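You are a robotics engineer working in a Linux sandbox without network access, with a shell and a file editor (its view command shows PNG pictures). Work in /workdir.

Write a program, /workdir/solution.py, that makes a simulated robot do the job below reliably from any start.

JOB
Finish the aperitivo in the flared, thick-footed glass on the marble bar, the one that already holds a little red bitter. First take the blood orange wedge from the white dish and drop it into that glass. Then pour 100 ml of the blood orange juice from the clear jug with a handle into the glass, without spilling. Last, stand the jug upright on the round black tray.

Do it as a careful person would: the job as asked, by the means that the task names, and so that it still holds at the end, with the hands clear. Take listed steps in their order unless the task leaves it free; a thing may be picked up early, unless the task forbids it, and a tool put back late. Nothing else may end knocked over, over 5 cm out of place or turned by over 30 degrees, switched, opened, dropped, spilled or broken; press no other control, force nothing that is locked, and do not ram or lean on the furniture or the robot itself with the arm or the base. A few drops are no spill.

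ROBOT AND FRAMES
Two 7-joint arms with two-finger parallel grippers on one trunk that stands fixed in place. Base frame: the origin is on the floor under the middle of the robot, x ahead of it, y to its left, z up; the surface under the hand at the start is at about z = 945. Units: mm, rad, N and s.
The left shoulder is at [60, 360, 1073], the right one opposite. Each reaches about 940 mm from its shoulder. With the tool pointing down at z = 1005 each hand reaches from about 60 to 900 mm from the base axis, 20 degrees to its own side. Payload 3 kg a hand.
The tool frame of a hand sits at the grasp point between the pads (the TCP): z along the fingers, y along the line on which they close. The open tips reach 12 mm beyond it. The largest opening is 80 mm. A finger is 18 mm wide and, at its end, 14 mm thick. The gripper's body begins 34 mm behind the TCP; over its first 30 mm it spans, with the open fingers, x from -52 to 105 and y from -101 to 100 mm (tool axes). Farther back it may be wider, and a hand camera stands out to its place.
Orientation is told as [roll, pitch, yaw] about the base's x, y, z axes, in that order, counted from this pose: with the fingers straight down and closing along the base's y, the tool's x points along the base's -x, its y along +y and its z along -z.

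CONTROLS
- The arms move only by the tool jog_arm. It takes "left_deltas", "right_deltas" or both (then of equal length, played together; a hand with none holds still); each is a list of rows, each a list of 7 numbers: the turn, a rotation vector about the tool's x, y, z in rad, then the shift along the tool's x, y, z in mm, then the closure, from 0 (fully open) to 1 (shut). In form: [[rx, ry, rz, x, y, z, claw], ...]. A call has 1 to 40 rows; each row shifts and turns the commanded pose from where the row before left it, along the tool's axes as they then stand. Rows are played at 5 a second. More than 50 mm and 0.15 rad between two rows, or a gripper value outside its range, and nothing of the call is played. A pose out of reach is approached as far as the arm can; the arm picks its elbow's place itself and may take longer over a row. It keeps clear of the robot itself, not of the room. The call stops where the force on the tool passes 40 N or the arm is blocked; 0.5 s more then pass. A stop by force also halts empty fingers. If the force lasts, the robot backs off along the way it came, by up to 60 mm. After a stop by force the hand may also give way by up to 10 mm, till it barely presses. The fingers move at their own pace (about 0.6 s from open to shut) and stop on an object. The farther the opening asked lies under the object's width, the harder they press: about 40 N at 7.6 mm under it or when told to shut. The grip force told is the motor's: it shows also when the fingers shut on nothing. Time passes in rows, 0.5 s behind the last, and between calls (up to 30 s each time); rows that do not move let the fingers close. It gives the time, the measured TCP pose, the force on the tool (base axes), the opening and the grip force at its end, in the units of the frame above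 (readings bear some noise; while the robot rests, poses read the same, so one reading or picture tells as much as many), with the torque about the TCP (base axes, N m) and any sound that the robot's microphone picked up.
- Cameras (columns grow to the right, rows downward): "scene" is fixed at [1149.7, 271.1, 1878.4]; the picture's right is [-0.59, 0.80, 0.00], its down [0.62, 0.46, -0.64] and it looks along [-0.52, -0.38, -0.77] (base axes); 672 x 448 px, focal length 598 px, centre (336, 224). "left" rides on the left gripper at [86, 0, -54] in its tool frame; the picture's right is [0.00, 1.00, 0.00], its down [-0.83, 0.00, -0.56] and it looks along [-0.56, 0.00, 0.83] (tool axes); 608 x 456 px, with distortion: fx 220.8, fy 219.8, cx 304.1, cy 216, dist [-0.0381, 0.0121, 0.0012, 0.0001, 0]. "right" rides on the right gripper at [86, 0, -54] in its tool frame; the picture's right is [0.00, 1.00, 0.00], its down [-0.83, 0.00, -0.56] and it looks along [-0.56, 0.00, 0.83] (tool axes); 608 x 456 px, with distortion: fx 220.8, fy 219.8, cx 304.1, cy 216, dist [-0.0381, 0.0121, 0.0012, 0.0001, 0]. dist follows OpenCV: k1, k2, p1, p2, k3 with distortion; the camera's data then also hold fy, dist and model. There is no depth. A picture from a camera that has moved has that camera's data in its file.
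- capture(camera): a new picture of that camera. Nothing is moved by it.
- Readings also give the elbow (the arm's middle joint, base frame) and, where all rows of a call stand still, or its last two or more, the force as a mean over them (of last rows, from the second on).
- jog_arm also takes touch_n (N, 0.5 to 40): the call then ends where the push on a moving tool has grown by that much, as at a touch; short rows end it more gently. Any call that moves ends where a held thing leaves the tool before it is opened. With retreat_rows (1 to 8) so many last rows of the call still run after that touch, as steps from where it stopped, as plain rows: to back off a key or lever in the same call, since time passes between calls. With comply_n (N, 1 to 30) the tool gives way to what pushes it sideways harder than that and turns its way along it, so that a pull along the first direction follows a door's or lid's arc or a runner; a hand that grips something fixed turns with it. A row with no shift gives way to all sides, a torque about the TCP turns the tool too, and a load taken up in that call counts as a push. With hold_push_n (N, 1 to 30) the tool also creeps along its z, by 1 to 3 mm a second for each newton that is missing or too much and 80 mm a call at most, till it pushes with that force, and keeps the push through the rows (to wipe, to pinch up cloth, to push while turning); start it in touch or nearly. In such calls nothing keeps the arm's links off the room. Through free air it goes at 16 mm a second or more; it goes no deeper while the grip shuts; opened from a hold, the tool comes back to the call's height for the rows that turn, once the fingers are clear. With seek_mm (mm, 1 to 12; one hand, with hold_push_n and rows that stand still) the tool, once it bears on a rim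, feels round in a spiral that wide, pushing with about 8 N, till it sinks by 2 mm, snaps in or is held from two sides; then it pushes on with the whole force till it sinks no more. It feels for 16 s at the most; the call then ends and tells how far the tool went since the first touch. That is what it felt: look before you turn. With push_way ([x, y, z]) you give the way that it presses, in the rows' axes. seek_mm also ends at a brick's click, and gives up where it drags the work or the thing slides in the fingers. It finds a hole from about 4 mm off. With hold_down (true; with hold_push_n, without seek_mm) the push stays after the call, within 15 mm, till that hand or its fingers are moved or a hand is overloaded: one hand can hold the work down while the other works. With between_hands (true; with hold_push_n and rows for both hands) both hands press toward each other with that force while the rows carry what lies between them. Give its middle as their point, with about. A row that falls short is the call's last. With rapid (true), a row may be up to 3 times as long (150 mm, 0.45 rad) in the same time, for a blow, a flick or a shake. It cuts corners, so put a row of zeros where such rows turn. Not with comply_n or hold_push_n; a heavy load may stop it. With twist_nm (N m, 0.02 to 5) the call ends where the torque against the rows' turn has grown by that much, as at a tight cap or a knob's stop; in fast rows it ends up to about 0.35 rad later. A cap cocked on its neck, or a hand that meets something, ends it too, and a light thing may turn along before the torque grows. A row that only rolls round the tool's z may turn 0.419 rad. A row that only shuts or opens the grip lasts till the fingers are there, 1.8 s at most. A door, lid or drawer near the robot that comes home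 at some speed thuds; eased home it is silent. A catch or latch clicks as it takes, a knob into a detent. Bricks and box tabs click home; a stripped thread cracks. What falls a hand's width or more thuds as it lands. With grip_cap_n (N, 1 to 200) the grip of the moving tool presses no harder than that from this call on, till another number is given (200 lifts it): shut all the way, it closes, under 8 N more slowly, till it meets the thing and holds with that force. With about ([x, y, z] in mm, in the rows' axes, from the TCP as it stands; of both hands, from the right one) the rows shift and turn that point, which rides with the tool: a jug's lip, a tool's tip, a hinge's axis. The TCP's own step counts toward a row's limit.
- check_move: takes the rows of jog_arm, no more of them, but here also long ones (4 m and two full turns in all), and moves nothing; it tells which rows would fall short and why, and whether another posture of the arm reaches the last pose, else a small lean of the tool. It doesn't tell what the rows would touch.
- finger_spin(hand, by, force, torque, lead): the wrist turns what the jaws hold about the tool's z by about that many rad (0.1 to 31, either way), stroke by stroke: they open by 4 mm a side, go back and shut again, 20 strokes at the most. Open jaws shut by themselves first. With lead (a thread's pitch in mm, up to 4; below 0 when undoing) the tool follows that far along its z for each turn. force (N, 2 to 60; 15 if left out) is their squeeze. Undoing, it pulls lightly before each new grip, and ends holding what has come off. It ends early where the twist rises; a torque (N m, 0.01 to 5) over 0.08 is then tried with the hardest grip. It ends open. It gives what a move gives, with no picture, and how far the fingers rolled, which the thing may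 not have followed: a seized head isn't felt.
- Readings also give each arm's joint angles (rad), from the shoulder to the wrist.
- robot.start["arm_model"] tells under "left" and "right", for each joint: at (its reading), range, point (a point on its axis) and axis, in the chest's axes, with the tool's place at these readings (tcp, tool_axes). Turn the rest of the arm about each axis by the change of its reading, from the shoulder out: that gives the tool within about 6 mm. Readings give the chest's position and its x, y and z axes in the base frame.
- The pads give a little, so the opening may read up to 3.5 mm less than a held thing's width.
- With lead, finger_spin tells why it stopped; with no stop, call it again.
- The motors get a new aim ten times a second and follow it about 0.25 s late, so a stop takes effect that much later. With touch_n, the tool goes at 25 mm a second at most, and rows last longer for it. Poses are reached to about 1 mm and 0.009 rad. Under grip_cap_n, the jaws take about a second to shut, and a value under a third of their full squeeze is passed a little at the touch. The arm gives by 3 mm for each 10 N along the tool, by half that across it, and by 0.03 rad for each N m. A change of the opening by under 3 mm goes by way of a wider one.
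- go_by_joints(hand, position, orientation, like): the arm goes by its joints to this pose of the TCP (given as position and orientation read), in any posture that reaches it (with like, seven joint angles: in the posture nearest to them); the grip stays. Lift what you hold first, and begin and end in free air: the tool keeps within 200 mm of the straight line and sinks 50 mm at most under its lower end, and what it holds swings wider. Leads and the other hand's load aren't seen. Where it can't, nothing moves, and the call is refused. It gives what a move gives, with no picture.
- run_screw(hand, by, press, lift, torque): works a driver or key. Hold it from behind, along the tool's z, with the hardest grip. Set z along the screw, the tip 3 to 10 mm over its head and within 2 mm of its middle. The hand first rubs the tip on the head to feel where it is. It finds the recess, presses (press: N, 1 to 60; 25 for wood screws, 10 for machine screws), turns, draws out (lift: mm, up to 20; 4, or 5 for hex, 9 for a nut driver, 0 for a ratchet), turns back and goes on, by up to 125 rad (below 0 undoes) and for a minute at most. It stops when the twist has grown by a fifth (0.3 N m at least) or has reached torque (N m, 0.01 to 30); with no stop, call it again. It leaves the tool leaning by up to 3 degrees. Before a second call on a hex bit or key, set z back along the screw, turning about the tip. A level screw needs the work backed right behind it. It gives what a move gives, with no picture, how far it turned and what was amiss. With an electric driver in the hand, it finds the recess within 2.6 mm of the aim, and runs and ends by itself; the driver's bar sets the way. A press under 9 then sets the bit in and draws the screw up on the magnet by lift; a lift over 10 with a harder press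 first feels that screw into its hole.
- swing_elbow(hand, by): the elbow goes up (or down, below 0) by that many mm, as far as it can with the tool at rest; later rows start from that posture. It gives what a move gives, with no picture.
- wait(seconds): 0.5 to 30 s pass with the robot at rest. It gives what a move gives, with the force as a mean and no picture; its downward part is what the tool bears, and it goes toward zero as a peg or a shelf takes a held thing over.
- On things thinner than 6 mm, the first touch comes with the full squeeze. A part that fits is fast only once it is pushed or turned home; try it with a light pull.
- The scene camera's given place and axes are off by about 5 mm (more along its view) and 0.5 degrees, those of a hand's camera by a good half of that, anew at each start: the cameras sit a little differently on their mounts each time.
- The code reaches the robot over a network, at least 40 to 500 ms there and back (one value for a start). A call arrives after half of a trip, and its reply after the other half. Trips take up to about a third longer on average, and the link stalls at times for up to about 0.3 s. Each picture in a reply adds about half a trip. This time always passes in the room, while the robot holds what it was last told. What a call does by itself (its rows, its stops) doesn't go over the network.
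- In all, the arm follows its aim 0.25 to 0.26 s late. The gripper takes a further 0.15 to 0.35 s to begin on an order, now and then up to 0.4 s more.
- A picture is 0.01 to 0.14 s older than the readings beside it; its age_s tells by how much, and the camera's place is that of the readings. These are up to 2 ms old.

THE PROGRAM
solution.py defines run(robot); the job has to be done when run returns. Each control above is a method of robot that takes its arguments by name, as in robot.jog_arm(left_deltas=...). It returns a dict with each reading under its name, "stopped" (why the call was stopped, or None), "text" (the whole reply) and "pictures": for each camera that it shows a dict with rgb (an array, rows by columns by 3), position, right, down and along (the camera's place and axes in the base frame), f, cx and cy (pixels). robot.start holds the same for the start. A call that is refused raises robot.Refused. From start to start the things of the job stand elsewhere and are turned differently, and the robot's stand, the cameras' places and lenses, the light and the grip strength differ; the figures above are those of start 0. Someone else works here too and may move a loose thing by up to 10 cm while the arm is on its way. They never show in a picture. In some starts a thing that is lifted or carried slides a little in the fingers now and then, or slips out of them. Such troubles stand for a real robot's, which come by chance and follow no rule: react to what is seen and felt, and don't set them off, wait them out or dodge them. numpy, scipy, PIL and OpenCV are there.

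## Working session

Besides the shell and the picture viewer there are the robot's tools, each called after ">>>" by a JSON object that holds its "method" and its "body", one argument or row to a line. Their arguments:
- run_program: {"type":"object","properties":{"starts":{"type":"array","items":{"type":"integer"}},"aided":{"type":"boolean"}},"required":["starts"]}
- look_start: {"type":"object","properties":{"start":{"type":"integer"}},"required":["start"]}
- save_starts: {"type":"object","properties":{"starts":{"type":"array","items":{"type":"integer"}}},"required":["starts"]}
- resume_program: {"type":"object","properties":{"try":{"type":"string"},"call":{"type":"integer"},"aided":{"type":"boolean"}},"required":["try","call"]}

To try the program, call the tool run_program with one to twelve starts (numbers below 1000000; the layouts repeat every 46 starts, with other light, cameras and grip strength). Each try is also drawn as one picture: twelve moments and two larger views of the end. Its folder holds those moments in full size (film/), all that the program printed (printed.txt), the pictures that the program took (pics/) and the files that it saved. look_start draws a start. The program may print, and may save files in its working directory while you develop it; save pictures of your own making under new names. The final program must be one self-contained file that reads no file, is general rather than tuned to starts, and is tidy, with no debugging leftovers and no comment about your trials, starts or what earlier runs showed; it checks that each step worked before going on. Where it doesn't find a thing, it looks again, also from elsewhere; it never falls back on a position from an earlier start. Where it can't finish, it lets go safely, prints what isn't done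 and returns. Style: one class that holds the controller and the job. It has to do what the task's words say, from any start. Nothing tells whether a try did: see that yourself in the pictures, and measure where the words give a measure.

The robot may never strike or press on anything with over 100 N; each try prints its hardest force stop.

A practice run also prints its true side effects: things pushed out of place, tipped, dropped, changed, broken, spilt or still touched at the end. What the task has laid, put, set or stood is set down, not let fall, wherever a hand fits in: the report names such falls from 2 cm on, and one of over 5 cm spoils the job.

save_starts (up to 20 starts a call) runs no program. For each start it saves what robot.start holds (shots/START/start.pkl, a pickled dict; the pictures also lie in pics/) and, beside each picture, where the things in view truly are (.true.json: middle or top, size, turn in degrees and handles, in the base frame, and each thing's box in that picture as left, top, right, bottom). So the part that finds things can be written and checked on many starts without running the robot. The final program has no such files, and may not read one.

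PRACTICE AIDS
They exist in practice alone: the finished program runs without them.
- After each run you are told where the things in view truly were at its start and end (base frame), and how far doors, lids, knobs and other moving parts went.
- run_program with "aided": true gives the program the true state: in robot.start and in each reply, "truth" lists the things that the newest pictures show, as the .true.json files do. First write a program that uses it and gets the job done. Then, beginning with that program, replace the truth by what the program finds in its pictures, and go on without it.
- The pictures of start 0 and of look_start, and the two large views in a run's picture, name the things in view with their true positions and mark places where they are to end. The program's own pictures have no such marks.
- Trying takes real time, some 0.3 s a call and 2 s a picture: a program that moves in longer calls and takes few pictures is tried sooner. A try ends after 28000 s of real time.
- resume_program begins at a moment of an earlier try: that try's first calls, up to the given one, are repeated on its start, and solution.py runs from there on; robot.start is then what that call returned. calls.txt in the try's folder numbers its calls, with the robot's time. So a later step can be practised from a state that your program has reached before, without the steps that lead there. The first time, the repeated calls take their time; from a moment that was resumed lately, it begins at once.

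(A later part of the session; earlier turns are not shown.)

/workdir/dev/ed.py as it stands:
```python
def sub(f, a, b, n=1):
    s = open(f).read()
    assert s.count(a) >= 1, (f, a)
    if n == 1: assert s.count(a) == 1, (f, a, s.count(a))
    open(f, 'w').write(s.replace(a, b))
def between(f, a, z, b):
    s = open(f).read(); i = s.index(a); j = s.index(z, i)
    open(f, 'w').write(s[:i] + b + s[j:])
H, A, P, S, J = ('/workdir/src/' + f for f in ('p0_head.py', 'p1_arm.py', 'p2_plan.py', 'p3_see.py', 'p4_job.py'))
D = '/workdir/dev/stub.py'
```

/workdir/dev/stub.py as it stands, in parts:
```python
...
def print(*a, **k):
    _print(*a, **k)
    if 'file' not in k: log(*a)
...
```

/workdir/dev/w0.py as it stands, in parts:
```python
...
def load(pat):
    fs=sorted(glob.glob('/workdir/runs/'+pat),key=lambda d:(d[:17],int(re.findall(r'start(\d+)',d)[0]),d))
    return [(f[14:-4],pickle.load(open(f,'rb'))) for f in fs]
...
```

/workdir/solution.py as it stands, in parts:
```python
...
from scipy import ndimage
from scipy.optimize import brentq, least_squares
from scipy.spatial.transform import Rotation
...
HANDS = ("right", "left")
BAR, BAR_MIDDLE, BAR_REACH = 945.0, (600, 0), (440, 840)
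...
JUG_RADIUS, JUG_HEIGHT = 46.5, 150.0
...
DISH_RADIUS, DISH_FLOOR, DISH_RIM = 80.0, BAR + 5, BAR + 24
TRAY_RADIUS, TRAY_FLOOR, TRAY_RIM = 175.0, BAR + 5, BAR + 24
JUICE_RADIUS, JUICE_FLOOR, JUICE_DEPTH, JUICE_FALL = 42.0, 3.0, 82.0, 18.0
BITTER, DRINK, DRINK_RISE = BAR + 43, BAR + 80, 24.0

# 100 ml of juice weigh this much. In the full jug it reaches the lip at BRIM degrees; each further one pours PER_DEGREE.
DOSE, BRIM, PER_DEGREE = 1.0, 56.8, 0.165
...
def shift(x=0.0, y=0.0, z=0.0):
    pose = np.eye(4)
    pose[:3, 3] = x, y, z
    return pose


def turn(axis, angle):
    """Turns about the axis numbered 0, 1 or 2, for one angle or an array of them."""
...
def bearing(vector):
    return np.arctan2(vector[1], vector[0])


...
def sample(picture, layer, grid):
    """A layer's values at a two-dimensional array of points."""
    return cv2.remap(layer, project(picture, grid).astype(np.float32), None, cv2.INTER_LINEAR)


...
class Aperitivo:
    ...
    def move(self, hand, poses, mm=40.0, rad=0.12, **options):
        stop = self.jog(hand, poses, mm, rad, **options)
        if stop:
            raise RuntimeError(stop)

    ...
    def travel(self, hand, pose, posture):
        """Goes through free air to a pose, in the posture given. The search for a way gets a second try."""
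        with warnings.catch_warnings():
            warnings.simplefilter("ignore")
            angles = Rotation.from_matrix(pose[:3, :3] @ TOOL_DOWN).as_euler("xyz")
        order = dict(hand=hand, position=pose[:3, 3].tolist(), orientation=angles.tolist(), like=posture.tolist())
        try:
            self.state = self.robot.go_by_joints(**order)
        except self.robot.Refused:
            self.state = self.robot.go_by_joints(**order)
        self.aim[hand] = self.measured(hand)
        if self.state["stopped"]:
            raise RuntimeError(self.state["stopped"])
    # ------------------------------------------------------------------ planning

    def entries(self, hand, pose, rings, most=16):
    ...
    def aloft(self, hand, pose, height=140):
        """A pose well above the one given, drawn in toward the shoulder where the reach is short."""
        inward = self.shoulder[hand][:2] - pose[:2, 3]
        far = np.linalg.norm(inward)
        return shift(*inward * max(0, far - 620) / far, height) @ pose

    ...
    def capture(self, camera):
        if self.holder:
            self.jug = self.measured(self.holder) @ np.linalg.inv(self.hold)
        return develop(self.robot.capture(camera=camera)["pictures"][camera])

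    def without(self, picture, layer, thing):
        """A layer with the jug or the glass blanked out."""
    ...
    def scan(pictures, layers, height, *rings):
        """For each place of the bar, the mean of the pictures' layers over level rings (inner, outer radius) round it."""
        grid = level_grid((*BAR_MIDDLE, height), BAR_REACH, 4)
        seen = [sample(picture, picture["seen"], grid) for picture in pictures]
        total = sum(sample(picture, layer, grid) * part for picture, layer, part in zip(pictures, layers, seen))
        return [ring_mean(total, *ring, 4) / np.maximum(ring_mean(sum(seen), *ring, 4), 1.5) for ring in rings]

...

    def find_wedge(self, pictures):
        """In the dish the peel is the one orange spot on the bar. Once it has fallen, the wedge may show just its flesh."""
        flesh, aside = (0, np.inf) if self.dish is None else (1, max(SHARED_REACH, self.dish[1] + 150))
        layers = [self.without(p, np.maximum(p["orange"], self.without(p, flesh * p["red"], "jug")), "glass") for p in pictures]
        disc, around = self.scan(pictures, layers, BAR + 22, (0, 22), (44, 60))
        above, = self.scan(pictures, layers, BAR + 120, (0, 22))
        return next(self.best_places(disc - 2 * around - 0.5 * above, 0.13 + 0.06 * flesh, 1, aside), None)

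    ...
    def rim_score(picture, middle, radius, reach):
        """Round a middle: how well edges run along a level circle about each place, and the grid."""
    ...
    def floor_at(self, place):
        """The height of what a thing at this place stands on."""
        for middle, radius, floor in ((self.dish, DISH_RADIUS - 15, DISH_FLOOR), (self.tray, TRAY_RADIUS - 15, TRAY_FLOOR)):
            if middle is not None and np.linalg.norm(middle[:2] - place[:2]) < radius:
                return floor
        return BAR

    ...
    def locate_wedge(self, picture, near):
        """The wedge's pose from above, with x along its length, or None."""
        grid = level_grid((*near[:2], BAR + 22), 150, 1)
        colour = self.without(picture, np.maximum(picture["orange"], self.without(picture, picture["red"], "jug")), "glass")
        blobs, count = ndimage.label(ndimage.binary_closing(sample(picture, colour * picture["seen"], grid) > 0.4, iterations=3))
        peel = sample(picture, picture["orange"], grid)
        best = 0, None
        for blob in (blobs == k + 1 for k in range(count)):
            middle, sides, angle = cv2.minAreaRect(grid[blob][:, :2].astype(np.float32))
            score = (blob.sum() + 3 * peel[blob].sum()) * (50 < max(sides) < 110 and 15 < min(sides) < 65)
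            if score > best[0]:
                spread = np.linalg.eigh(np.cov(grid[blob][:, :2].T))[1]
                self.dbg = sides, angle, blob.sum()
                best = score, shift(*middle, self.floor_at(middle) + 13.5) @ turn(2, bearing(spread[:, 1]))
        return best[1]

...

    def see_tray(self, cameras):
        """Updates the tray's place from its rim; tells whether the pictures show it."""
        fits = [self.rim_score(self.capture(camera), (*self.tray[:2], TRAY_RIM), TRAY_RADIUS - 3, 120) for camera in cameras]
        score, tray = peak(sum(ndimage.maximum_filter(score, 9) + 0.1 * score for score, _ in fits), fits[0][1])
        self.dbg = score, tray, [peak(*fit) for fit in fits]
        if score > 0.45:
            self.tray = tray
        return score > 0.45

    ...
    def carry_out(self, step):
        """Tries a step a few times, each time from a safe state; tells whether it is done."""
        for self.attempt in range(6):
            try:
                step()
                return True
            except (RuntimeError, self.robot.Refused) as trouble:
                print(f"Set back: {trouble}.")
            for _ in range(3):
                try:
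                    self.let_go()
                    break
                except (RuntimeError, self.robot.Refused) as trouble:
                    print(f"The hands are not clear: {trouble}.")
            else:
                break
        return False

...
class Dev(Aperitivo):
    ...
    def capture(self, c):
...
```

View /workdir/runs/029_start1/film.png

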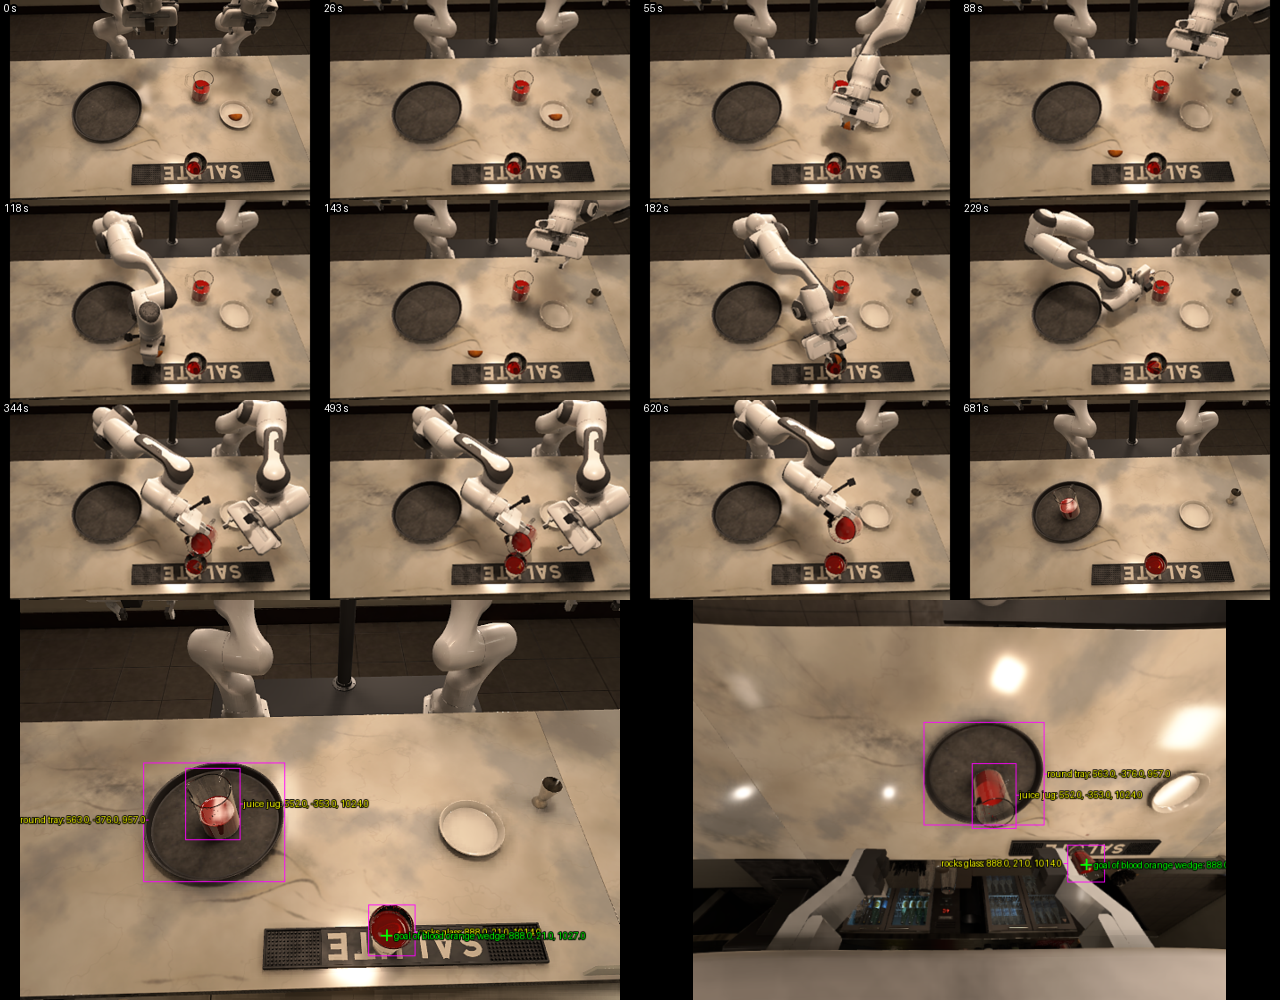

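```bash
cd /workdir; for r in runs/02[6-9]_*; do echo -n "$r: "; grep -h "weigh_jug" $r/log.txt | awk '{printf "%s ", $4}'; echo; done; for r in runs/02[6-9]_*; do echo "$r"; grep -h "dash amount\|truth off" $r/log.txt | awk '/dash/{print} ' ; done | head -120; cat dev/w0.py | head -30; python - <<'E'
import pickle,glob
d=pickle.load(open(sorted(glob.glob('/workdir/runs/029_start33/c3*.pkl'))[-1],'rb'))
for k,v in d['truth'].items(): print(k,v)
E
```

```text
runs/026_start36: 8.43 8.45 8.44 8.18 7.75 7.50 7.43 
runs/026_start44: 8.48 7.75 7.48 
runs/026_start47: 8.41 7.42 
runs/026_start49: 8.43 7.88 7.62 7.38 
runs/026_start59: 8.43 7.88 7.57 7.41 
runs/026_start90: 8.43 8.40 8.00 7.62 7.47 
runs/027_start47: 
runs/028_start0: 8.43 8.19 7.72 7.49 7.40 
runs/028_start1: 
runs/028_start2: 8.43 8.44 8.28 8.05 7.58 7.42 
runs/028_start20: 8.43 8.43 8.40 8.04 7.96 7.81 7.50 7.41 
runs/028_start25: 
runs/028_start31: 8.45 8.19 7.86 7.57 7.42 
runs/028_start33: 
runs/028_start5: 8.47 8.23 7.78 7.54 7.42 
runs/028_start6: 
runs/028_start7: 8.42 8.16 7.74 7.52 7.42 
runs/029_start1: 8.46 8.26 7.96 7.64 7.54 7.44 
runs/029_start25: 8.45 8.23 7.86 7.54 7.42 
runs/029_start33: 8.46 8.29 7.83 7.66 7.38 
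runs/029_start6: 
runs/026_start36
   dash amount=0.45 rows=8 top=56.79 run=-0.01 sag=1.33
   dash amount=0.45 rows=8 top=62.85 run=0.00 sag=-4.76
   dash amount=0.45 rows=8 top=62.88 run=0.26 sag=-1.50
   dash amount=0.45 rows=8 top=64.48 run=0.43 sag=-0.11
   dash amount=0.21 rows=4 top=65.58 run=0.24 sag=0.30
   dash amount=0.07 rows=4 top=65.24 run=0.08 sag=0.08
runs/026_start44
   dash amount=0.45 rows=8 top=62.91 run=0.73 sag=1.94
   dash amount=0.27 rows=4 top=66.45 run=0.27 sag=-0.05
runs/026_start47
   dash amount=0.45 rows=8 top=62.91 run=0.99 sag=3.70
runs/026_start49
   dash amount=0.45 rows=8 top=62.91 run=0.55 sag=0.76
   dash amount=0.30 rows=5 top=65.46 run=0.25 sag=-0.48
   dash amount=0.20 rows=4 top=66.11 run=0.24 sag=0.47
runs/026_start59
   dash amount=0.45 rows=8 top=62.91 run=0.54 sag=0.66
   dash amount=0.31 rows=5 top=65.46 run=0.31 sag=0.02
   dash amount=0.14 rows=4 top=65.84 run=0.16 sag=0.18
runs/026_start90
   dash amount=0.45 rows=8 top=56.79 run=0.03 sag=2.02
   dash amount=0.45 rows=8 top=63.13 run=0.41 sag=-0.34
   dash amount=0.38 rows=6 top=65.27 run=0.38 sag=-0.05
   dash amount=0.19 rows=4 top=66.06 run=0.15 sag=-0.46
runs/027_start47
runs/028_start0
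   dash amount=0.45 rows=8 top=60.68 run=0.24 sag=0.58
   dash amount=0.45 rows=8 top=64.42 run=0.46 sag=0.07
   dash amount=0.29 rows=4 top=66.52 run=0.23 sag=-0.59
   dash amount=0.06 rows=4 top=65.13 run=0.09 sag=0.48
runs/028_start1
runs/028_start2
   dash amount=0.45 rows=8 top=57.82 run=-0.02 sag=0.31
   dash amount=0.45 rows=8 top=62.82 run=0.16 sag=-2.42
   dash amount=0.45 rows=8 top=63.80 run=0.23 sag=-1.77
   dash amount=0.43 rows=7 top=65.11 run=0.47 sag=0.34
   dash amount=0.15 rows=4 top=65.90 run=0.17 sag=0.12
runs/028_start20
   dash amount=0.45 rows=8 top=57.82 run=0.00 sag=0.31
   dash amount=0.45 rows=8 top=62.91 run=0.03 sag=-4.28
   dash amount=0.37 rows=6 top=63.05 run=0.15 sag=0.21
   dash amount=0.27 rows=4 top=65.64 run=0.31 sag=0.42
   dash amount=0.08 rows=4 top=65.34 run=0.09 sag=0.23
runs/028_start25
runs/028_start31
   dash amount=0.45 rows=8 top=60.68 run=0.26 sag=0.75
   dash amount=0.45 rows=8 top=64.54 run=0.33 sag=-0.93
   dash amount=0.28 rows=4 top=65.65 run=0.28 sag=0.04
   dash amount=0.12 rows=4 top=65.71 run=0.16 sag=0.43
runs/028_start33
runs/028_start5
   dash amount=0.45 rows=8 top=60.68 run=0.24 sag=0.58
   dash amount=0.45 rows=8 top=64.42 run=0.45 sag=-0.04
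   dash amount=0.21 rows=4 top=65.58 run=0.24 sag=0.30
   dash amount=0.07 rows=4 top=65.24 run=0.12 sag=0.79
runs/028_start6
runs/028_start7
   dash amount=0.45 rows=8 top=60.68 run=0.26 sag=0.67
   dash amount=0.45 rows=8 top=64.48 run=0.43 sag=-0.15
   dash amount=0.21 rows=4 top=65.58 run=0.22 sag=0.06
   dash amount=0.10 rows=4 top=65.48 run=0.10 sag=0.07
runs/029_start1
   dash amount=0.45 rows=8 top=60.68 run=0.20 sag=0.13
   dash amount=0.45 rows=8 top=64.11 run=0.29 sag=-1.21
   dash amount=0.35 rows=6 top=65.30 run=0.32 sag=-0.23
   dash amount=0.19 rows=4 top=66.09 run=0.10 sag=-1.11
   dash amount=0.09 rows=4 top=65.43 run=0.10 sag=0.22
runs/029_start25
   dash amount=0.45 rows=8 top=60.68 run=0.21 sag=0.27
   dash amount=0.45 rows=8 top=64.20 run=0.38 sag=-0.53
   dash amount=0.28 rows=4 top=65.65 run=0.32 sag=0.34
   dash amount=0.09 rows=4 top=65.48 run=0.12 sag=0.34
runs/029_start33
   dash amount=0.45 rows=8 top=60.68 run=0.18 sag=-0.01
   dash amount=0.45 rows=8 top=64.02 run=0.46 sag=0.07
   dash amount=0.24 rows=4 top=65.62 run=0.17 sag=-0.80
   dash amount=0.19 rows=4 top=66.09 run=0.27 sag=0.82
runs/029_start6
import pickle,glob,re,time
from mont import mont
exec(''.join(open('/workdir/src/'+f).read() for f in ('p0_head.py','p1_arm.py','p2_plan.py','p3_see.py')))
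def load(pat):
    fs=sorted(glob.glob('/workdir/runs/'+pat),key=lambda d:(d[:17],int(re.findall(r'start(\d+)',d)[0]),d))
    return [(f[14:-4],pickle.load(open(f,'rb'))) for f in fs]
def jugpose(t):
    j=t['juice jug'];return shift(*j['centre'][:2], j['foot_top_z'][0]) @ turn(2, j['yaw'] * DEG) @ shift(22.5)
def mk(t=None):
    a=Aperitivo.__new__(Aperitivo);a.jug=a.glass=a.tray=a.dish=a.wedge=a.holder=None;a.poured=0.0
    if t: a.jug=jugpose(t);a.glass=np.array(t['rocks glass']['centre'],float)
    return a
np.set_printoptions(precision=1,suppress=True,linewidth=200)
blood orange wedge {'name': 'blood orange wedge', 'centre': [902.0, 78.0, 1011.0], 'size': [70.0, 33.0, 31.0], 'yaw': -33.0, 'tilt': 86, 'foot_top_z': [972.0, 1050.0]}
rocks glass {'name': 'rocks glass', 'centre': [888.0, 71.0, 1014.0], 'size': [89.0, 89.0, 115.0], 'yaw': -118.0, 'tilt': 0, 'foot_top_z': [957.0, 1072.0]}
juice jug {'name': 'juice jug', 'centre': [491.0, -347.0, 1024.0], 'size': [142.0, 94.0, 150.0], 'yaw': -39.0, 'tilt': 0, 'foot_top_z': [949.0, 1099.0], 'handles': [[442.0, -308.0, 1031.0]]}
round tray {'name': 'round tray', 'centre': [522.0, -395.0, 957.0], 'size': [350.0, 350.0, 24.0], 'yaw': 155.0, 'tilt': 0, 'foot_top_z': [945.0, 969.0]}
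garnish dish {'name': 'garnish dish', 'centre': [610.0, 295.0, 957.0], 'size': [160.0, 156.0, 24.0], 'yaw': -90.0, 'tilt': 0, 'foot_top_z': [945.0, 969.0]}
jigger {'name': 'jigger', 'centre': [530.0, 495.0, 986.0], 'size': [49.0, 47.0, 83.0], 'yaw': -90.0, 'tilt': 0, 'foot_top_z': [945.0, 1028.0]}
bar mat {'name': 'bar mat', 'centre': [892.0, 112.0, 951.0], 'size': [605.0, 86.0, 12.0], 'yaw': -90.0, 'tilt': 0, 'foot_top_z': [945.0, 957.0]}
long straw {'name': 'long straw', 'centre': [1102.0, 375.0, 894.0], 'size': [7.0, 7.0, 136.0], 'yaw': -42.0, 'tilt': 34, 'foot_top_z': [835.0, 954.0]}
```

```bash
cd /workdir; cat > dev/final.sh <<'E'
cd /workdir; cat src/p0_head.py src/p1_arm.py src/p2_plan.py src/p3_see.py src/p4_job.py | grep -v '\.dbg\b' > solution.py; python -m py_compile solution.py; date
E
sh dev/final.sh; grep -n dbg solution.py; wc solution.py; awk 'length>120{print FILENAME": "FNR": "length}' solution.py; python -m pyflakes solution.py 2>&1 | head; python - <<'E'
import re,ast
s=open('/workdir/solution.py').read()
t=ast.parse(s)
names=set()
for n in ast.walk(t):
    if isinstance(n,ast.FunctionDef): names.add(n.name)
    if isinstance(n,ast.Name) and isinstance(n.ctx,ast.Store): names.add(n.id)
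    if isinstance(n,ast.Attribute) and isinstance(n.ctx,ast.Store): names.add(n.attr)
    if isinstance(n,ast.alias): names.add(n.asname or n.name)
    if isinstance(n,ast.arg): names.add(n.arg)
for n in sorted(names):
    if len(re.findall(r'\b'+n+r'\b',s))<2: print('unused',n)
E
```

```text
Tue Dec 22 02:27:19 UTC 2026
 1226  7809 64798 solution.py
solution.py: 30: 121
solution.py: 129: 122
solution.py: 462: 121
solution.py: 555: 128
solution.py: 577: 125
solution.py: 611: 122
solution.py: 633: 123
solution.py: 648: 124
solution.py: 650: 128
solution.py: 728: 124
solution.py: 741: 124
solution.py: 742: 129
solution.py: 863: 125
solution.py: 894: 121
solution.py: 926: 122
solution.py: 1014: 123
solution.py: 1078: 123
solution.py: 1160: 123
solution.py: 1188: 125
python3.13: No module named pyflakes
unused __init__
unused least_squares
```

```bash
cd /workdir; awk 'length>120{print FNR": "$0}' solution.py
```

```text
30: # 100 ml of juice weigh this much. In the full jug it reaches the lip at BRIM degrees; each further one pours PER_DEGREE.
129:                 red=np.clip((tint - 0.3) / 0.25, 0, 1), orange=np.clip(np.minimum(yellow - 0.1, tint - 0.15) / 0.1, 0, 1))
462:         pinch = turn(2, azimuth) @ shift(JUG_RADIUS - 2, 0, JUG_HEIGHT - 11) @ turn(2, flip * np.pi / 2) @ turn(1, np.pi)
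555:         """Chooses (hand, posture, tool pose in the wedge's frame) for taking the wedge across its width, leaning if need be."""
577:         A view is (swing, elevation, distance), the swing counted from the line to the shoulder; early ones are preferred."""
611:         """For each place of the bar, the mean of the pictures' layers over level rings (inner, outer radius) round it."""
633:         disc, around = self.scan(pictures, layers, TRAY_RIM - 5, (0, TRAY_RADIUS - 5), (TRAY_RADIUS + 5, TRAY_RADIUS + 35))
648:         """In the dish the peel is the one orange spot on the bar. Once it has fallen, the wedge may show just its flesh."""
650:         layers = [self.without(p, np.maximum(p["orange"], self.without(p, flesh * p["red"], "jug")), "glass") for p in pictures]
728:         for middle, radius, floor in ((self.dish, DISH_RADIUS - 15, DISH_FLOOR), (self.tray, TRAY_RADIUS - 15, TRAY_FLOOR)):
741:         colour = self.without(picture, np.maximum(picture["orange"], self.without(picture, picture["red"], "jug")), "glass")
742:         blobs, count = ndimage.label(ndimage.binary_closing(sample(picture, colour * picture["seen"], grid) > 0.4, iterations=3))
863:         fits = [self.rim_score(self.capture(camera), (*self.tray[:2], TRAY_RIM), TRAY_RADIUS - 3, 120) for camera in cameras]
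894:         self.way_back[hand] = [self.aloft(hand, shift(z=100) @ pick, 100), shift(z=100) @ pick, shift(z=20) @ pick, pick]
926:         self.wedge = shift(*place[:2], self.floor_at(place) + 13.5) @ turn(2, bearing(wedges[-1][:2, 0]) if wedges else 0)
1014:         """A changed opening tells that the handle has slid, which lets the jug swing toward the tilt at which it hangs."""
1078:         """The mean of two long readings that agree, each at a pose of its own: a millilitre weighs less than the noise."""
1160:             if self.see_tray(("scene", *HANDS)) and np.linalg.norm((self.tray - planned)[:2]) < 25 and self.lower_jug(way):
1188:                 self.move(hand, [shift(z=max(0, way[0][2, 3] - self.aim[hand][2, 3])) @ self.aim[hand], *way[:-1]], 14, 0.06)
```

```bash
cd /workdir; cp -r src src_029; cd dev; python - <<'E'
from ed import *
sub(H, 'from scipy.optimize import brentq, least_squares', 'from scipy.optimize import brentq')
sub(H, '# 100 ml of juice weigh this much. In the full jug it reaches the lip at BRIM degrees; each further one pours PER_DEGREE.',
       '# The weight of 100 ml of juice, the degrees at which it reaches the full jug\'s lip, and what each further one pours.')
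sub(H, '''                red=np.clip((tint - 0.3) / 0.25, 0, 1), orange=np.clip(''', '''                red=np.clip((tint - 0.3) / 0.25, 0, 1),
                orange=np.clip(''')
sub(P, '''        pinch = turn(2, azimuth) @ shift(JUG_RADIUS - 2, 0, JUG_HEIGHT - 11) @ turn(2, flip * np.pi / 2) @ turn(1, np.pi)
''', '''        rim = turn(2, azimuth) @ shift(JUG_RADIUS - 2, 0, JUG_HEIGHT - 11)
        pinch = rim @ turn(2, flip * np.pi / 2) @ turn(1, np.pi)
''')
sub(P, '''"""Chooses (hand, posture, tool pose in the wedge's frame) for taking the wedge across its width, leaning if need be."""''',
       '''"""Chooses (hand, posture, tool pose in the wedge's frame) to take it across its width, leaning if need be."""''')
sub(P, '''A view is (swing, elevation, distance), the swing counted from the line to the shoulder; early ones are preferred."""''',
       '''A view is (swing from the line to the shoulder, elevation, distance); early ones are preferred."""''')
sub(S, '''"""For each place of the bar, the mean of the pictures' layers over level rings (inner, outer radius) round it."""''',
       '''"""For each place of the bar, the mean of the layers over level rings (inner, outer radius) round it."""''')
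sub(S, '''        disc, around = self.scan(pictures, layers, TRAY_RIM - 5, (0, TRAY_RADIUS - 5), (TRAY_RADIUS + 5, TRAY_RADIUS + 35))
''', '''        rings = (0, TRAY_RADIUS - 5), (TRAY_RADIUS + 5, TRAY_RADIUS + 35)
        disc, around = self.scan(pictures, layers, TRAY_RIM - 5, *rings)
''')
sub(S, '''    def find_wedge(self, pictures):
        """In the dish the peel is the one orange spot on the bar. Once it has fallen, the wedge may show just its flesh."""
''', '''    def wedge_layer(self, picture, flesh=1):
        colour = np.maximum(picture["orange"], self.without(picture, flesh * picture["red"], "jug"))
        return self.without(picture, colour, "glass")

    def find_wedge(self, pictures):
        """In the dish the peel is the one orange spot on the bar. Fallen, the wedge may show just its flesh."""
''')
sub(S, '''[self.without(p, np.maximum(p["orange"], self.without(p, flesh * p["red"], "jug")), "glass") for p in pictures]''',
       '''[self.wedge_layer(picture, flesh) for picture in pictures]''')
sub(S, '''        for middle, radius, floor in ((self.dish, DISH_RADIUS - 15, DISH_FLOOR), (self.tray, TRAY_RADIUS - 15, TRAY_FLOOR)):
            if middle is not None and np.linalg.norm(middle[:2] - place[:2]) < radius:
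''', '''        for middle, radius, floor in ((self.dish, DISH_RADIUS, DISH_FLOOR), (self.tray, TRAY_RADIUS, TRAY_FLOOR)):
            if middle is not None and np.linalg.norm(middle[:2] - place[:2]) < radius - 15:
''')
sub(S, '''        colour = self.without(picture, np.maximum(picture["orange"], self.without(picture, picture["red"], "jug")), "glass")
        blobs, count = ndimage.label(ndimage.binary_closing(sample(picture, colour * picture["seen"], grid) > 0.4, iterations=3))
''', '''        coloured = sample(picture, self.wedge_layer(picture) * picture["seen"], grid) > 0.4
        blobs, count = ndimage.label(ndimage.binary_closing(coloured, iterations=3))
''')
sub(J, '''        fits = [self.rim_score(self.capture(camera), (*self.tray[:2], TRAY_RIM), TRAY_RADIUS - 3, 120) for camera in cameras]
''', '''        middle = (*self.tray[:2], TRAY_RIM)
        fits = [self.rim_score(self.capture(camera), middle, TRAY_RADIUS - 3, 120) for camera in ("scene", *HANDS)]
''')
sub(J, 'def see_tray(self, cameras):', 'def see_tray(self):')
sub(J, 'self.see_tray(("scene", *HANDS))', 'self.see_tray()', 3)
sub(J, '''        self.way_back[hand] = [self.aloft(hand, shift(z=100) @ pick, 100), shift(z=100) @ pick, shift(z=20) @ pick, pick]
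''', '''        above = shift(z=100) @ pick
        self.way_back[hand] = [self.aloft(hand, above, 100), above, shift(z=20) @ pick, pick]
''')
sub(J, '''        self.wedge = shift(*place[:2], self.floor_at(place) + 13.5) @ turn(2, bearing(wedges[-1][:2, 0]) if wedges else 0)
''', '''        lengthwise = bearing(wedges[-1][:2, 0]) if wedges else 0
        self.wedge = shift(*place[:2], self.floor_at(place) + WEDGE_GRIP) @ turn(2, lengthwise)
''')
sub(S, 'self.floor_at(middle) + 13.5)', 'self.floor_at(middle) + WEDGE_GRIP)')
sub(H, '''BITTER, DRINK, DRINK_RISE = BAR + 43, BAR + 80, 24.0
''', '''BITTER, DRINK, DRINK_RISE = BAR + 43, BAR + 80, 24.0
WEDGE_GRIP = 13.5
''')
sub(J, '''"""A changed opening tells that the handle has slid, which lets the jug swing toward the tilt at which it hangs."""''',
       '''"""A changed opening tells that the handle has slid, which lets the jug swing toward its hanging tilt."""''')
sub(J, '''"""The mean of two long readings that agree, each at a pose of its own: a millilitre weighs less than the noise."""''',
       '''"""The mean of two long readings that agree, at different poses: a millilitre weighs less than the noise."""''')
sub(J, '''                self.move(hand, [shift(z=max(0, way[0][2, 3] - self.aim[hand][2, 3])) @ self.aim[hand], *way[:-1]], 14, 0.06)
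''', '''                raised = shift(z=max(0, way[0][2, 3] - self.aim[hand][2, 3])) @ self.aim[hand]
                self.move(hand, [raised, *way[:-1]], 14, 0.06)
''')
sub(J, '''        """Tries a step a few times, each time from a safe state; tells whether it is done."""
''', '''        """Tries a step a few times, each time from a safe state; tells whether it is done."""
        troubles = RuntimeError, ValueError, self.robot.Refused
''')
sub(J, 'except (RuntimeError, self.robot.Refused) as trouble:', 'except troubles as trouble:', 2)
sub(A, '''            raise RuntimeError(self.state["stopped"])
''', '''            raise RuntimeError(self.state["stopped"])

''')
E
cd ..; sh dev/final.sh; awk 'length>120{print FNR": "$0}' solution.py; grep -n -B3 -A3 "\-\-\-\-\-\-\-\-\-\- planning\|\-\-\-\-\- seeing\|\-\-\-\-\- looking" solution.py; grep -n "see_tray" solution.py; grep -n "def best_places" -A12 solution.py;  grep -n "def peel_in_glass" -A6 solution.py
```

```text
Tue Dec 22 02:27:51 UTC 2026
337-        if self.state["stopped"]:
338-            raise RuntimeError(self.state["stopped"])
339-
340:    # ------------------------------------------------------------------ planning
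341-
342-    def entries(self, hand, pose, rings, most=16):
343-        """A spread of roomy postures for a pose that the arm can swing into, with their ratings."""
--
591-                plans.append((worth, hand, entries[rating.argmax()], pose))
592-        return [plan[1:] for plan in sorted(plans, key=lambda plan: -plan[0])]
593-
594:    # ------------------------------------------------------------------ seeing
595-
596-    def capture(self, camera):
597-        if self.holder:
--
774-        best = (contrast * (1 - 0.02 * ((nudges / (6, 6, 3)) ** 2).sum(1))).argmax()
775-        return contrast[best] > 0.09 and np.hypot(*nudges[best, :2]) < 14
776-
777:    # ------------------------------------------------------------------ looking
778-
779-    def park(self, hand):
780-        """Takes an empty hand up and then to its own side, where its camera overlooks the bar."""
870:    def see_tray(self):
1160:            if not self.see_tray():
1162:                seen = self.see_tray()
1172:            if self.see_tray() and np.linalg.norm((self.tray - planned)[:2]) < 25 and self.lower_jug(way):
622:    def best_places(score, least, count=1, aside=np.inf):
623-        """Yields the places of the bar with the best scores, no farther aside than given."""
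624-        grid = level_grid((*BAR_MIDDLE, BAR), BAR_REACH, 4)
625-        score = score * (np.abs(grid[..., 1]) < aside)
626-        for _ in range(count):
627-            best, place = peak(score, grid)
628-            if best > least:
629-                yield place
630-            score[np.linalg.norm(grid - place, axis=2) < 50] = 0
631-
632-    def juice_depth(self):
633-        return JUICE_DEPTH - JUICE_FALL * self.poured / DOSE
634-
742:    def peel_in_glass(self, picture):
743-        grid = level_grid((*self.glass[:2], BITTER + 35), GLASS_RADIUS, 1)
744-        inside = np.linalg.norm(grid[..., :2] - self.glass[:2], axis=2) < GLASS_RADIUS - 2
745-        return sample(picture, picture["orange"], grid)[inside].sum() > 40
746-
747-    def locate_wedge(self, picture, near):
748-        """The wedge's pose from above, with x along its length, or None."""grep: warning: stray \ before -
grep: warning: stray \ before -
grep: warning: stray \ before -
grep: warning: stray \ before -
grep: warning: stray \ before -
grep: warning: stray \ before -
grep: warning: stray \ before -
grep: warning: stray \ before -
grep: warning: stray \ before -
grep: warning: stray \ before -
grep: warning: stray \ before -
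grep: warning: stray \ before -
grep: warning: stray \ before -
grep: warning: stray \ before -
grep: warning: stray \ before -
grep: warning: stray \ before -
grep: warning: stray \ before -
grep: warning: stray \ before -
grep: warning: stray \ before -
```

>>> {"method": "run_program", "body": {
  "starts": [118,119,120,121,122,124,126,127,129,130,131,132],
  "aided": false
}}

```text
start 118: the program ran to its end; ended at 582 s after 141 calls; force stops 0; side effects: none; picture: runs/030_start118/film.png
truly, at the start (base frame, mm): blood orange wedge middle [475.0, 210.0, 966.0], turned -90.0 degrees; rocks glass middle [888.0, 21.0, 1014.0], turned -118.0 degrees; juice jug middle [520.0, 6.0, 1020.0], turned -115.0 degrees; round tray middle [552.0, -386.0, 957.0], turned 41.0 degrees; garnish dish middle [458.0, 210.0, 957.0], turned -90.0 degrees; jigger middle [378.0, 410.0, 986.0], turned -90.0 degrees
truly, at the end (base frame, mm): rocks glass middle [888.0, 21.0, 1014.0], turned -118.0 degrees; juice jug middle [530.0, -386.0, 1024.0], turned -5.0 degrees; round tray middle [552.0, -386.0, 957.0], turned 41.0 degrees; jigger middle [378.0, 410.0, 986.0], turned -90.0 degrees
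The jug has slid in the fingers.
-4 ml are poured.
1 ml are poured.
30 ml are poured.
77 ml are poured.
99 ml are poured.
The aperitivo is finished.

start 119: the program ran to its end; ended at 569 s after 134 calls; force stops 0; side effects: none; picture: runs/030_start119/film.png
truly, at the start (base frame, mm): blood orange wedge middle [577.0, 69.0, 966.0], turned -90.0 degrees; rocks glass middle [838.0, -29.0, 1014.0], turned -118.0 degrees; juice jug middle [554.0, -109.0, 1020.0], turned -114.0 degrees; round tray middle [525.0, -526.0, 957.0], turned -160.0 degrees; jigger middle [480.0, 269.0, 986.0], turned -90.0 degrees
truly, at the end (base frame, mm): rocks glass middle [838.0, -29.0, 1014.0], turned -118.0 degrees; juice jug middle [510.0, -506.0, 1024.0], turned -49.0 degrees; round tray middle [525.0, -526.0, 957.0], turned -160.0 degrees
The jug has slid in the fingers.
7 ml are poured.
38 ml are poured.
83 ml are poured.
97 ml are poured.
The aperitivo is finished.

start 120: the program ran to its end; ended at 433 s after 108 calls; force stops 0; side effects: none; picture: runs/030_start120/film.png
truly, at the start (base frame, mm): blood orange wedge middle [707.0, 210.0, 966.0], turned -90.0 degrees; rocks glass middle [888.0, 21.0, 1014.0], turned -118.0 degrees; juice jug middle [485.0, 74.0, 1020.0], turned 1.0 degrees; round tray middle [571.0, -367.0, 957.0], turned -62.0 degrees
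truly, at the end (base frame, mm): rocks glass middle [888.0, 21.0, 1014.0], turned -118.0 degrees; juice jug middle [546.0, -332.0, 1024.0], turned -86.0 degrees; round tray middle [571.0, -367.0, 957.0], turned -62.0 degrees
37 ml are poured.
78 ml are poured.
103 ml are poured.
The aperitivo is finished.

start 121: the program ran to its end; ended at 509 s after 134 calls; force stops 0; side effects: none; picture: runs/030_start121/film.png
truly, at the start (base frame, mm): blood orange wedge middle [576.0, 219.0, 966.0], turned -90.0 degrees; rocks glass middle [838.0, 71.0, 1014.0], turned -118.0 degrees; juice jug middle [677.0, 60.0, 1020.0], turned -162.0 degrees; round tray middle [422.0, -267.0, 957.0], turned 139.0 degrees
truly, at the end (base frame, mm): rocks glass middle [838.0, 71.0, 1014.0], turned -118.0 degrees; juice jug middle [448.0, -242.0, 1024.0], turned -14.0 degrees; round tray middle [422.0, -267.0, 957.0], turned 139.0 degrees; jigger middle [480.0, 419.0, 986.0], turned -90.0 degrees
25 ml are poured.
63 ml are poured.
91 ml are poured.
103 ml are poured.
The aperitivo is finished.

start 122: the program ran to its end; ended at 475 s after 120 calls; force stops 0; side effects: none; picture: runs/030_start122/film.png
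truly, at the start (base frame, mm): blood orange wedge middle [626.0, 385.0, 966.0], turned -90.0 degrees; rocks glass middle [888.0, 21.0, 1014.0], turned -118.0 degrees; juice jug middle [634.0, 207.0, 1020.0], turned 137.0 degrees; round tray middle [564.0, -312.0, 957.0], turned -150.0 degrees; garnish dish middle [610.0, 385.0, 957.0], turned -90.0 degrees
truly, at the end (base frame, mm): rocks glass middle [888.0, 21.0, 1014.0], turned -118.0 degrees; juice jug middle [557.0, -320.0, 1024.0], turned 69.0 degrees; round tray middle [564.0, -312.0, 957.0], turned -150.0 degrees
25 ml are poured.
66 ml are poured.
92 ml are poured.
100 ml are poured.
The aperitivo is finished.

start 124: the program ran to its end; ended at 514 s after 134 calls; force stops 0; side effects: none; picture: runs/030_start124/film.png
truly, at the start (base frame, mm): blood orange wedge middle [626.0, 366.0, 966.0], turned -90.0 degrees; rocks glass middle [888.0, 21.0, 1014.0], turned -118.0 degrees; juice jug middle [629.0, 38.0, 1020.0], turned -172.0 degrees; round tray middle [533.0, -256.0, 957.0], turned -177.0 degrees; garnish dish middle [610.0, 366.0, 957.0], turned -90.0 degrees; jigger middle [530.0, 566.0, 986.0], turned -90.0 degrees
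truly, at the end (base frame, mm): rocks glass middle [888.0, 21.0, 1014.0], turned -118.0 degrees; juice jug middle [511.0, -248.0, 1024.0], turned -17.0 degrees; round tray middle [533.0, -256.0, 957.0], turned -177.0 degrees
18 ml are poured.
64 ml are poured.
91 ml are poured.
100 ml are poured.
The aperitivo is finished.

start 126: the program ran to its end; ended at 711 s after 260 calls; force stops 0; side effects: none; picture: runs/030_start126/film.png
truly, at the start (base frame, mm): blood orange wedge middle [626.0, 21.0, 966.0], turned -90.0 degrees; rocks glass middle [888.0, 21.0, 1014.0], turned -118.0 degrees; juice jug middle [669.0, -238.0, 1020.0], turned -34.0 degrees; round tray middle [570.0, -539.0, 957.0], turned -90.0 degrees; jigger middle [530.0, 221.0, 986.0], turned -90.0 degrees; garnish dish middle [610.0, 21.0, 957.0], turned -90.0 degrees
truly, at the end (base frame, mm): blood orange wedge middle [626.0, 21.0, 966.0], turned -90.0 degrees; rocks glass middle [888.0, 21.0, 1014.0], turned -118.0 degrees; juice jug middle [680.0, -240.0, 1020.0], turned 19.0 degrees; round tray middle [570.0, -539.0, 957.0], turned -90.0 degrees
Set back: the glass is no longer where it was.
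Set back: the glass is no longer where it was.
Set back: the glass is no longer where it was.
Set back: the glass is no longer where it was.
Set back: the glass is no longer where it was.
The jug has slid in the fingers.
Set back: the glass is no longer where it was.
Not done: 100 ml of juice into the glass; the jug onto the tray.

start 127: the program ran to its end; ended at 417 s after 109 calls; force stops 0; side effects: none; picture: runs/030_start127/film.png
truly, at the start (base frame, mm): blood orange wedge middle [621.0, 260.0, 966.0], turned -90.0 degrees; rocks glass middle [838.0, 71.0, 1014.0], turned -118.0 degrees; juice jug middle [399.0, 52.0, 1020.0], turned 18.0 degrees; round tray middle [541.0, -274.0, 957.0], turned 87.0 degrees; garnish dish middle [605.0, 260.0, 957.0], turned -90.0 degrees; jigger middle [525.0, 460.0, 986.0], turned -90.0 degrees
truly, at the end (base frame, mm): rocks glass middle [838.0, 71.0, 1014.0], turned -118.0 degrees; juice jug middle [539.0, -250.0, 1024.0], turned -83.0 degrees; round tray middle [541.0, -274.0, 957.0], turned 87.0 degrees
23 ml are poured.
70 ml are poured.
101 ml are poured.
The aperitivo is finished.

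start 129: the program ran to its end; ended at 494 s after 129 calls; force stops 0; side effects: none; picture: runs/030_start129/film.png
truly, at the start (base frame, mm): blood orange wedge middle [646.0, 210.0, 966.0], turned -90.0 degrees; rocks glass middle [838.0, 21.0, 1014.0], turned -118.0 degrees; juice jug middle [583.0, 43.0, 1020.0], turned 178.0 degrees; round tray middle [421.0, -315.0, 957.0], turned -95.0 degrees; jigger middle [549.0, 410.0, 986.0], turned -90.0 degrees; garnish dish middle [629.0, 210.0, 957.0], turned -90.0 degrees
truly, at the end (base frame, mm): rocks glass middle [838.0, 21.0, 1014.0], turned -118.0 degrees; juice jug middle [409.0, -323.0, 1024.0], turned 36.0 degrees; round tray middle [421.0, -315.0, 957.0], turned -95.0 degrees
28 ml are poured.
75 ml are poured.
97 ml are poured.
The aperitivo is finished.

start 130: the program ran to its end; ended at 647 s after 148 calls; force stops 0; side effects: none; picture: runs/030_start130/film.png
truly, at the start (base frame, mm): blood orange wedge middle [576.0, 224.0, 966.0], turned -90.0 degrees; rocks glass middle [838.0, 71.0, 1014.0], turned -118.0 degrees; juice jug middle [546.0, -57.0, 1020.0], turned -88.0 degrees; round tray middle [416.0, -379.0, 957.0], turned 162.0 degrees
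truly, at the end (base frame, mm): rocks glass middle [838.0, 71.0, 1014.0], turned -118.0 degrees; juice jug middle [401.0, -367.0, 1024.0], turned -22.0 degrees; round tray middle [416.0, -379.0, 957.0], turned 162.0 degrees; jigger middle [480.0, 424.0, 986.0], turned -90.0 degrees
26 ml are poured.
67 ml are poured.
89 ml are poured.
The jug has slid in the fingers.
90 ml are poured.
91 ml are poured.
101 ml are poured.
The aperitivo is finished.

start 131: the program ran to its end; ended at 550 s after 139 calls; force stops 0; side effects: none; picture: runs/030_start131/film.png
truly, at the start (base frame, mm): blood orange wedge middle [676.0, 210.0, 966.0], turned -90.0 degrees; rocks glass middle [938.0, 71.0, 1014.0], turned -118.0 degrees; juice jug middle [562.0, -30.0, 1020.0], turned 82.0 degrees; round tray middle [618.0, -393.0, 957.0], turned 87.0 degrees
truly, at the end (base frame, mm): rocks glass middle [938.0, 71.0, 1014.0], turned -118.0 degrees; juice jug middle [581.0, -352.0, 1024.0], turned -23.0 degrees; round tray middle [618.0, -393.0, 957.0], turned 87.0 degrees
23 ml are poured.
68 ml are poured.
91 ml are poured.
98 ml are poured.
The aperitivo is finished.

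start 132: the program ran to its end; ended at 513 s after 117 calls; force stops 0; side effects: none; picture: runs/030_start132/film.png
truly, at the start (base frame, mm): blood orange wedge middle [525.0, 160.0, 966.0], turned -90.0 degrees; rocks glass middle [888.0, -29.0, 1014.0], turned -118.0 degrees; juice jug middle [477.0, -150.0, 1020.0], turned 44.0 degrees; round tray middle [525.0, -484.0, 957.0], turned -62.0 degrees
truly, at the end (base frame, mm): rocks glass middle [888.0, -29.0, 1014.0], turned -118.0 degrees; juice jug middle [502.0, -500.0, 1024.0], turned 14.0 degrees; round tray middle [525.0, -484.0, 957.0], turned -62.0 degrees; jigger middle [428.0, 360.0, 986.0], turned -90.0 degrees
24 ml are poured.
66 ml are poured.
90 ml are poured.
97 ml are poured.
The aperitivo is finished.
```

View /workdir/runs/030_start126/film.png

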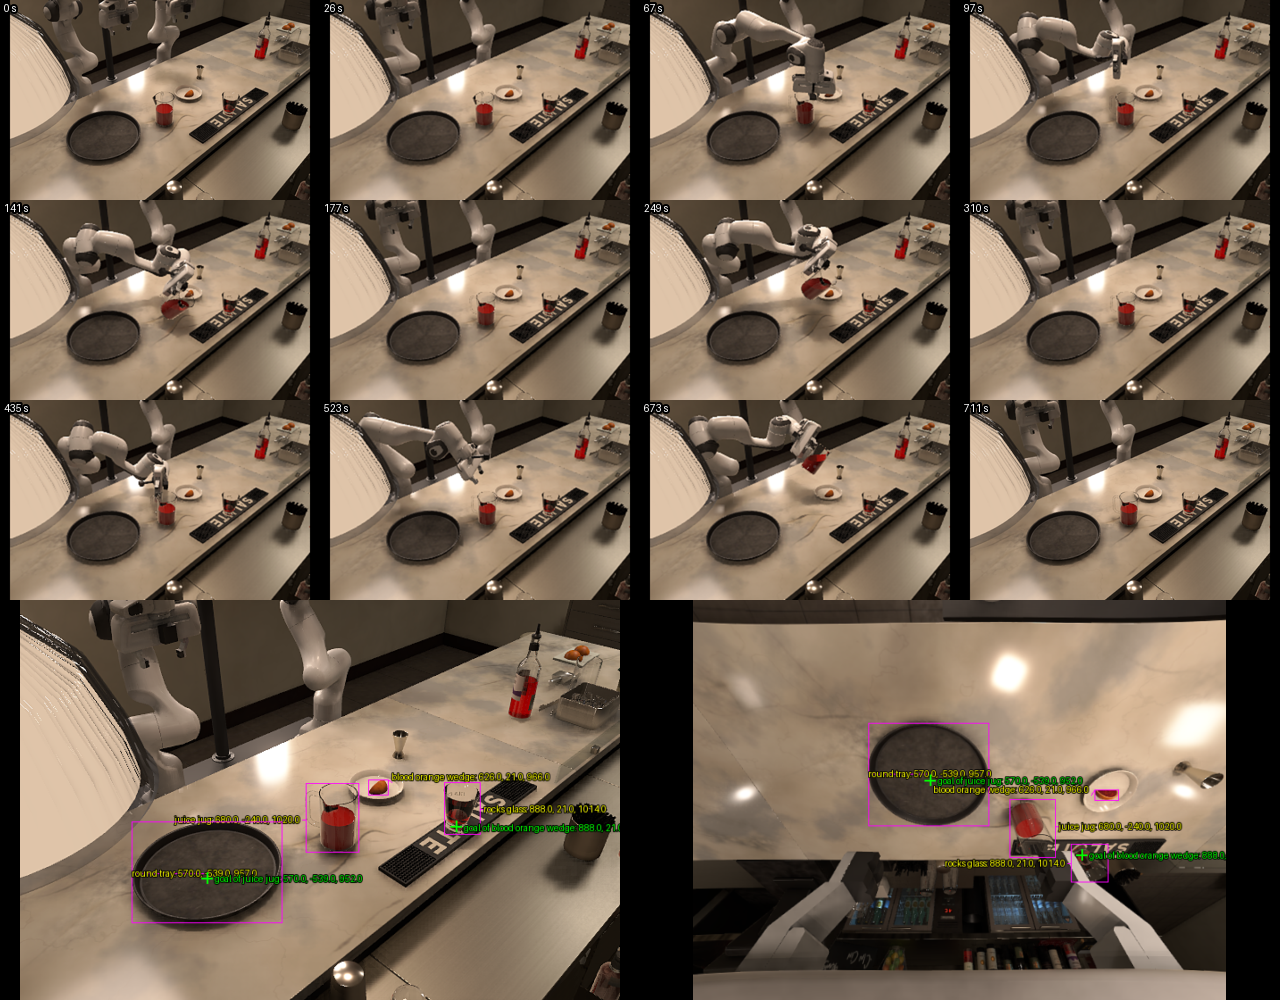

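```bash
cd /workdir; ls runs/030_start126 runs/030_start126/pics | head -40; head -40 runs/030_start126/calls.txt | cut -c1-200
```

```text
runs/030_start126:
calls.txt
film
film.png
pics
printed.txt
solution.py

runs/030_start126/pics:
000_left.json
000_left.png
000_right.json
000_right.png
000_scene.json
000_scene.png
003_scene.json
003_scene.png
004_right.json
004_right.png
005_left.json
005_left.png
008_right.json
008_right.png
012_left.json
012_left.png
017_left.json
017_left.png
018_left.json
018_left.png
023_right.json
023_right.png
026_right.json
026_right.png
032_right.json
032_right.png
048_right.json
048_right.png
050_right.json
050_right.png
059_right.json
1 1.6 s go_by_joints
2 4.5 s go_by_joints
3 4.7 s capture
4 5.1 s capture
5 5.5 s capture
6 10.3 s go_by_joints
7 10.5 s capture
8 15.1 s go_by_joints
9 20.0 s go_by_joints
10 20.2 s capture
11 25.6 s go_by_joints
12 30.9 s go_by_joints
13 31.1 s capture
14 31.6 s capture
15 33.5 s jog_arm
16 38.6 s go_by_joints
17 43.2 s go_by_joints
18 43.4 s capture
19 46.8 s go_by_joints
20 47.0 s capture
21 50.0 s go_by_joints
22 53.7 s jog_arm
23 55.9 s go_by_joints
24 57.6 s jog_arm
25 57.8 s capture
26 60.5 s jog_arm
27 62.3 s jog_arm
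28 63.8 s jog_arm
29 66.6 s jog_arm
30 68.5 s jog_arm
31 70.2 s jog_arm
32 71.5 s jog_arm
33 72.9 s jog_arm
34 76.2 s go_by_joints
35 77.9 s jog_arm
36 82.5 s go_by_joints
37 82.7 s capture
38 86.1 s go_by_joints
39 86.3 s capture
40 89.3 s go_by_joints
```

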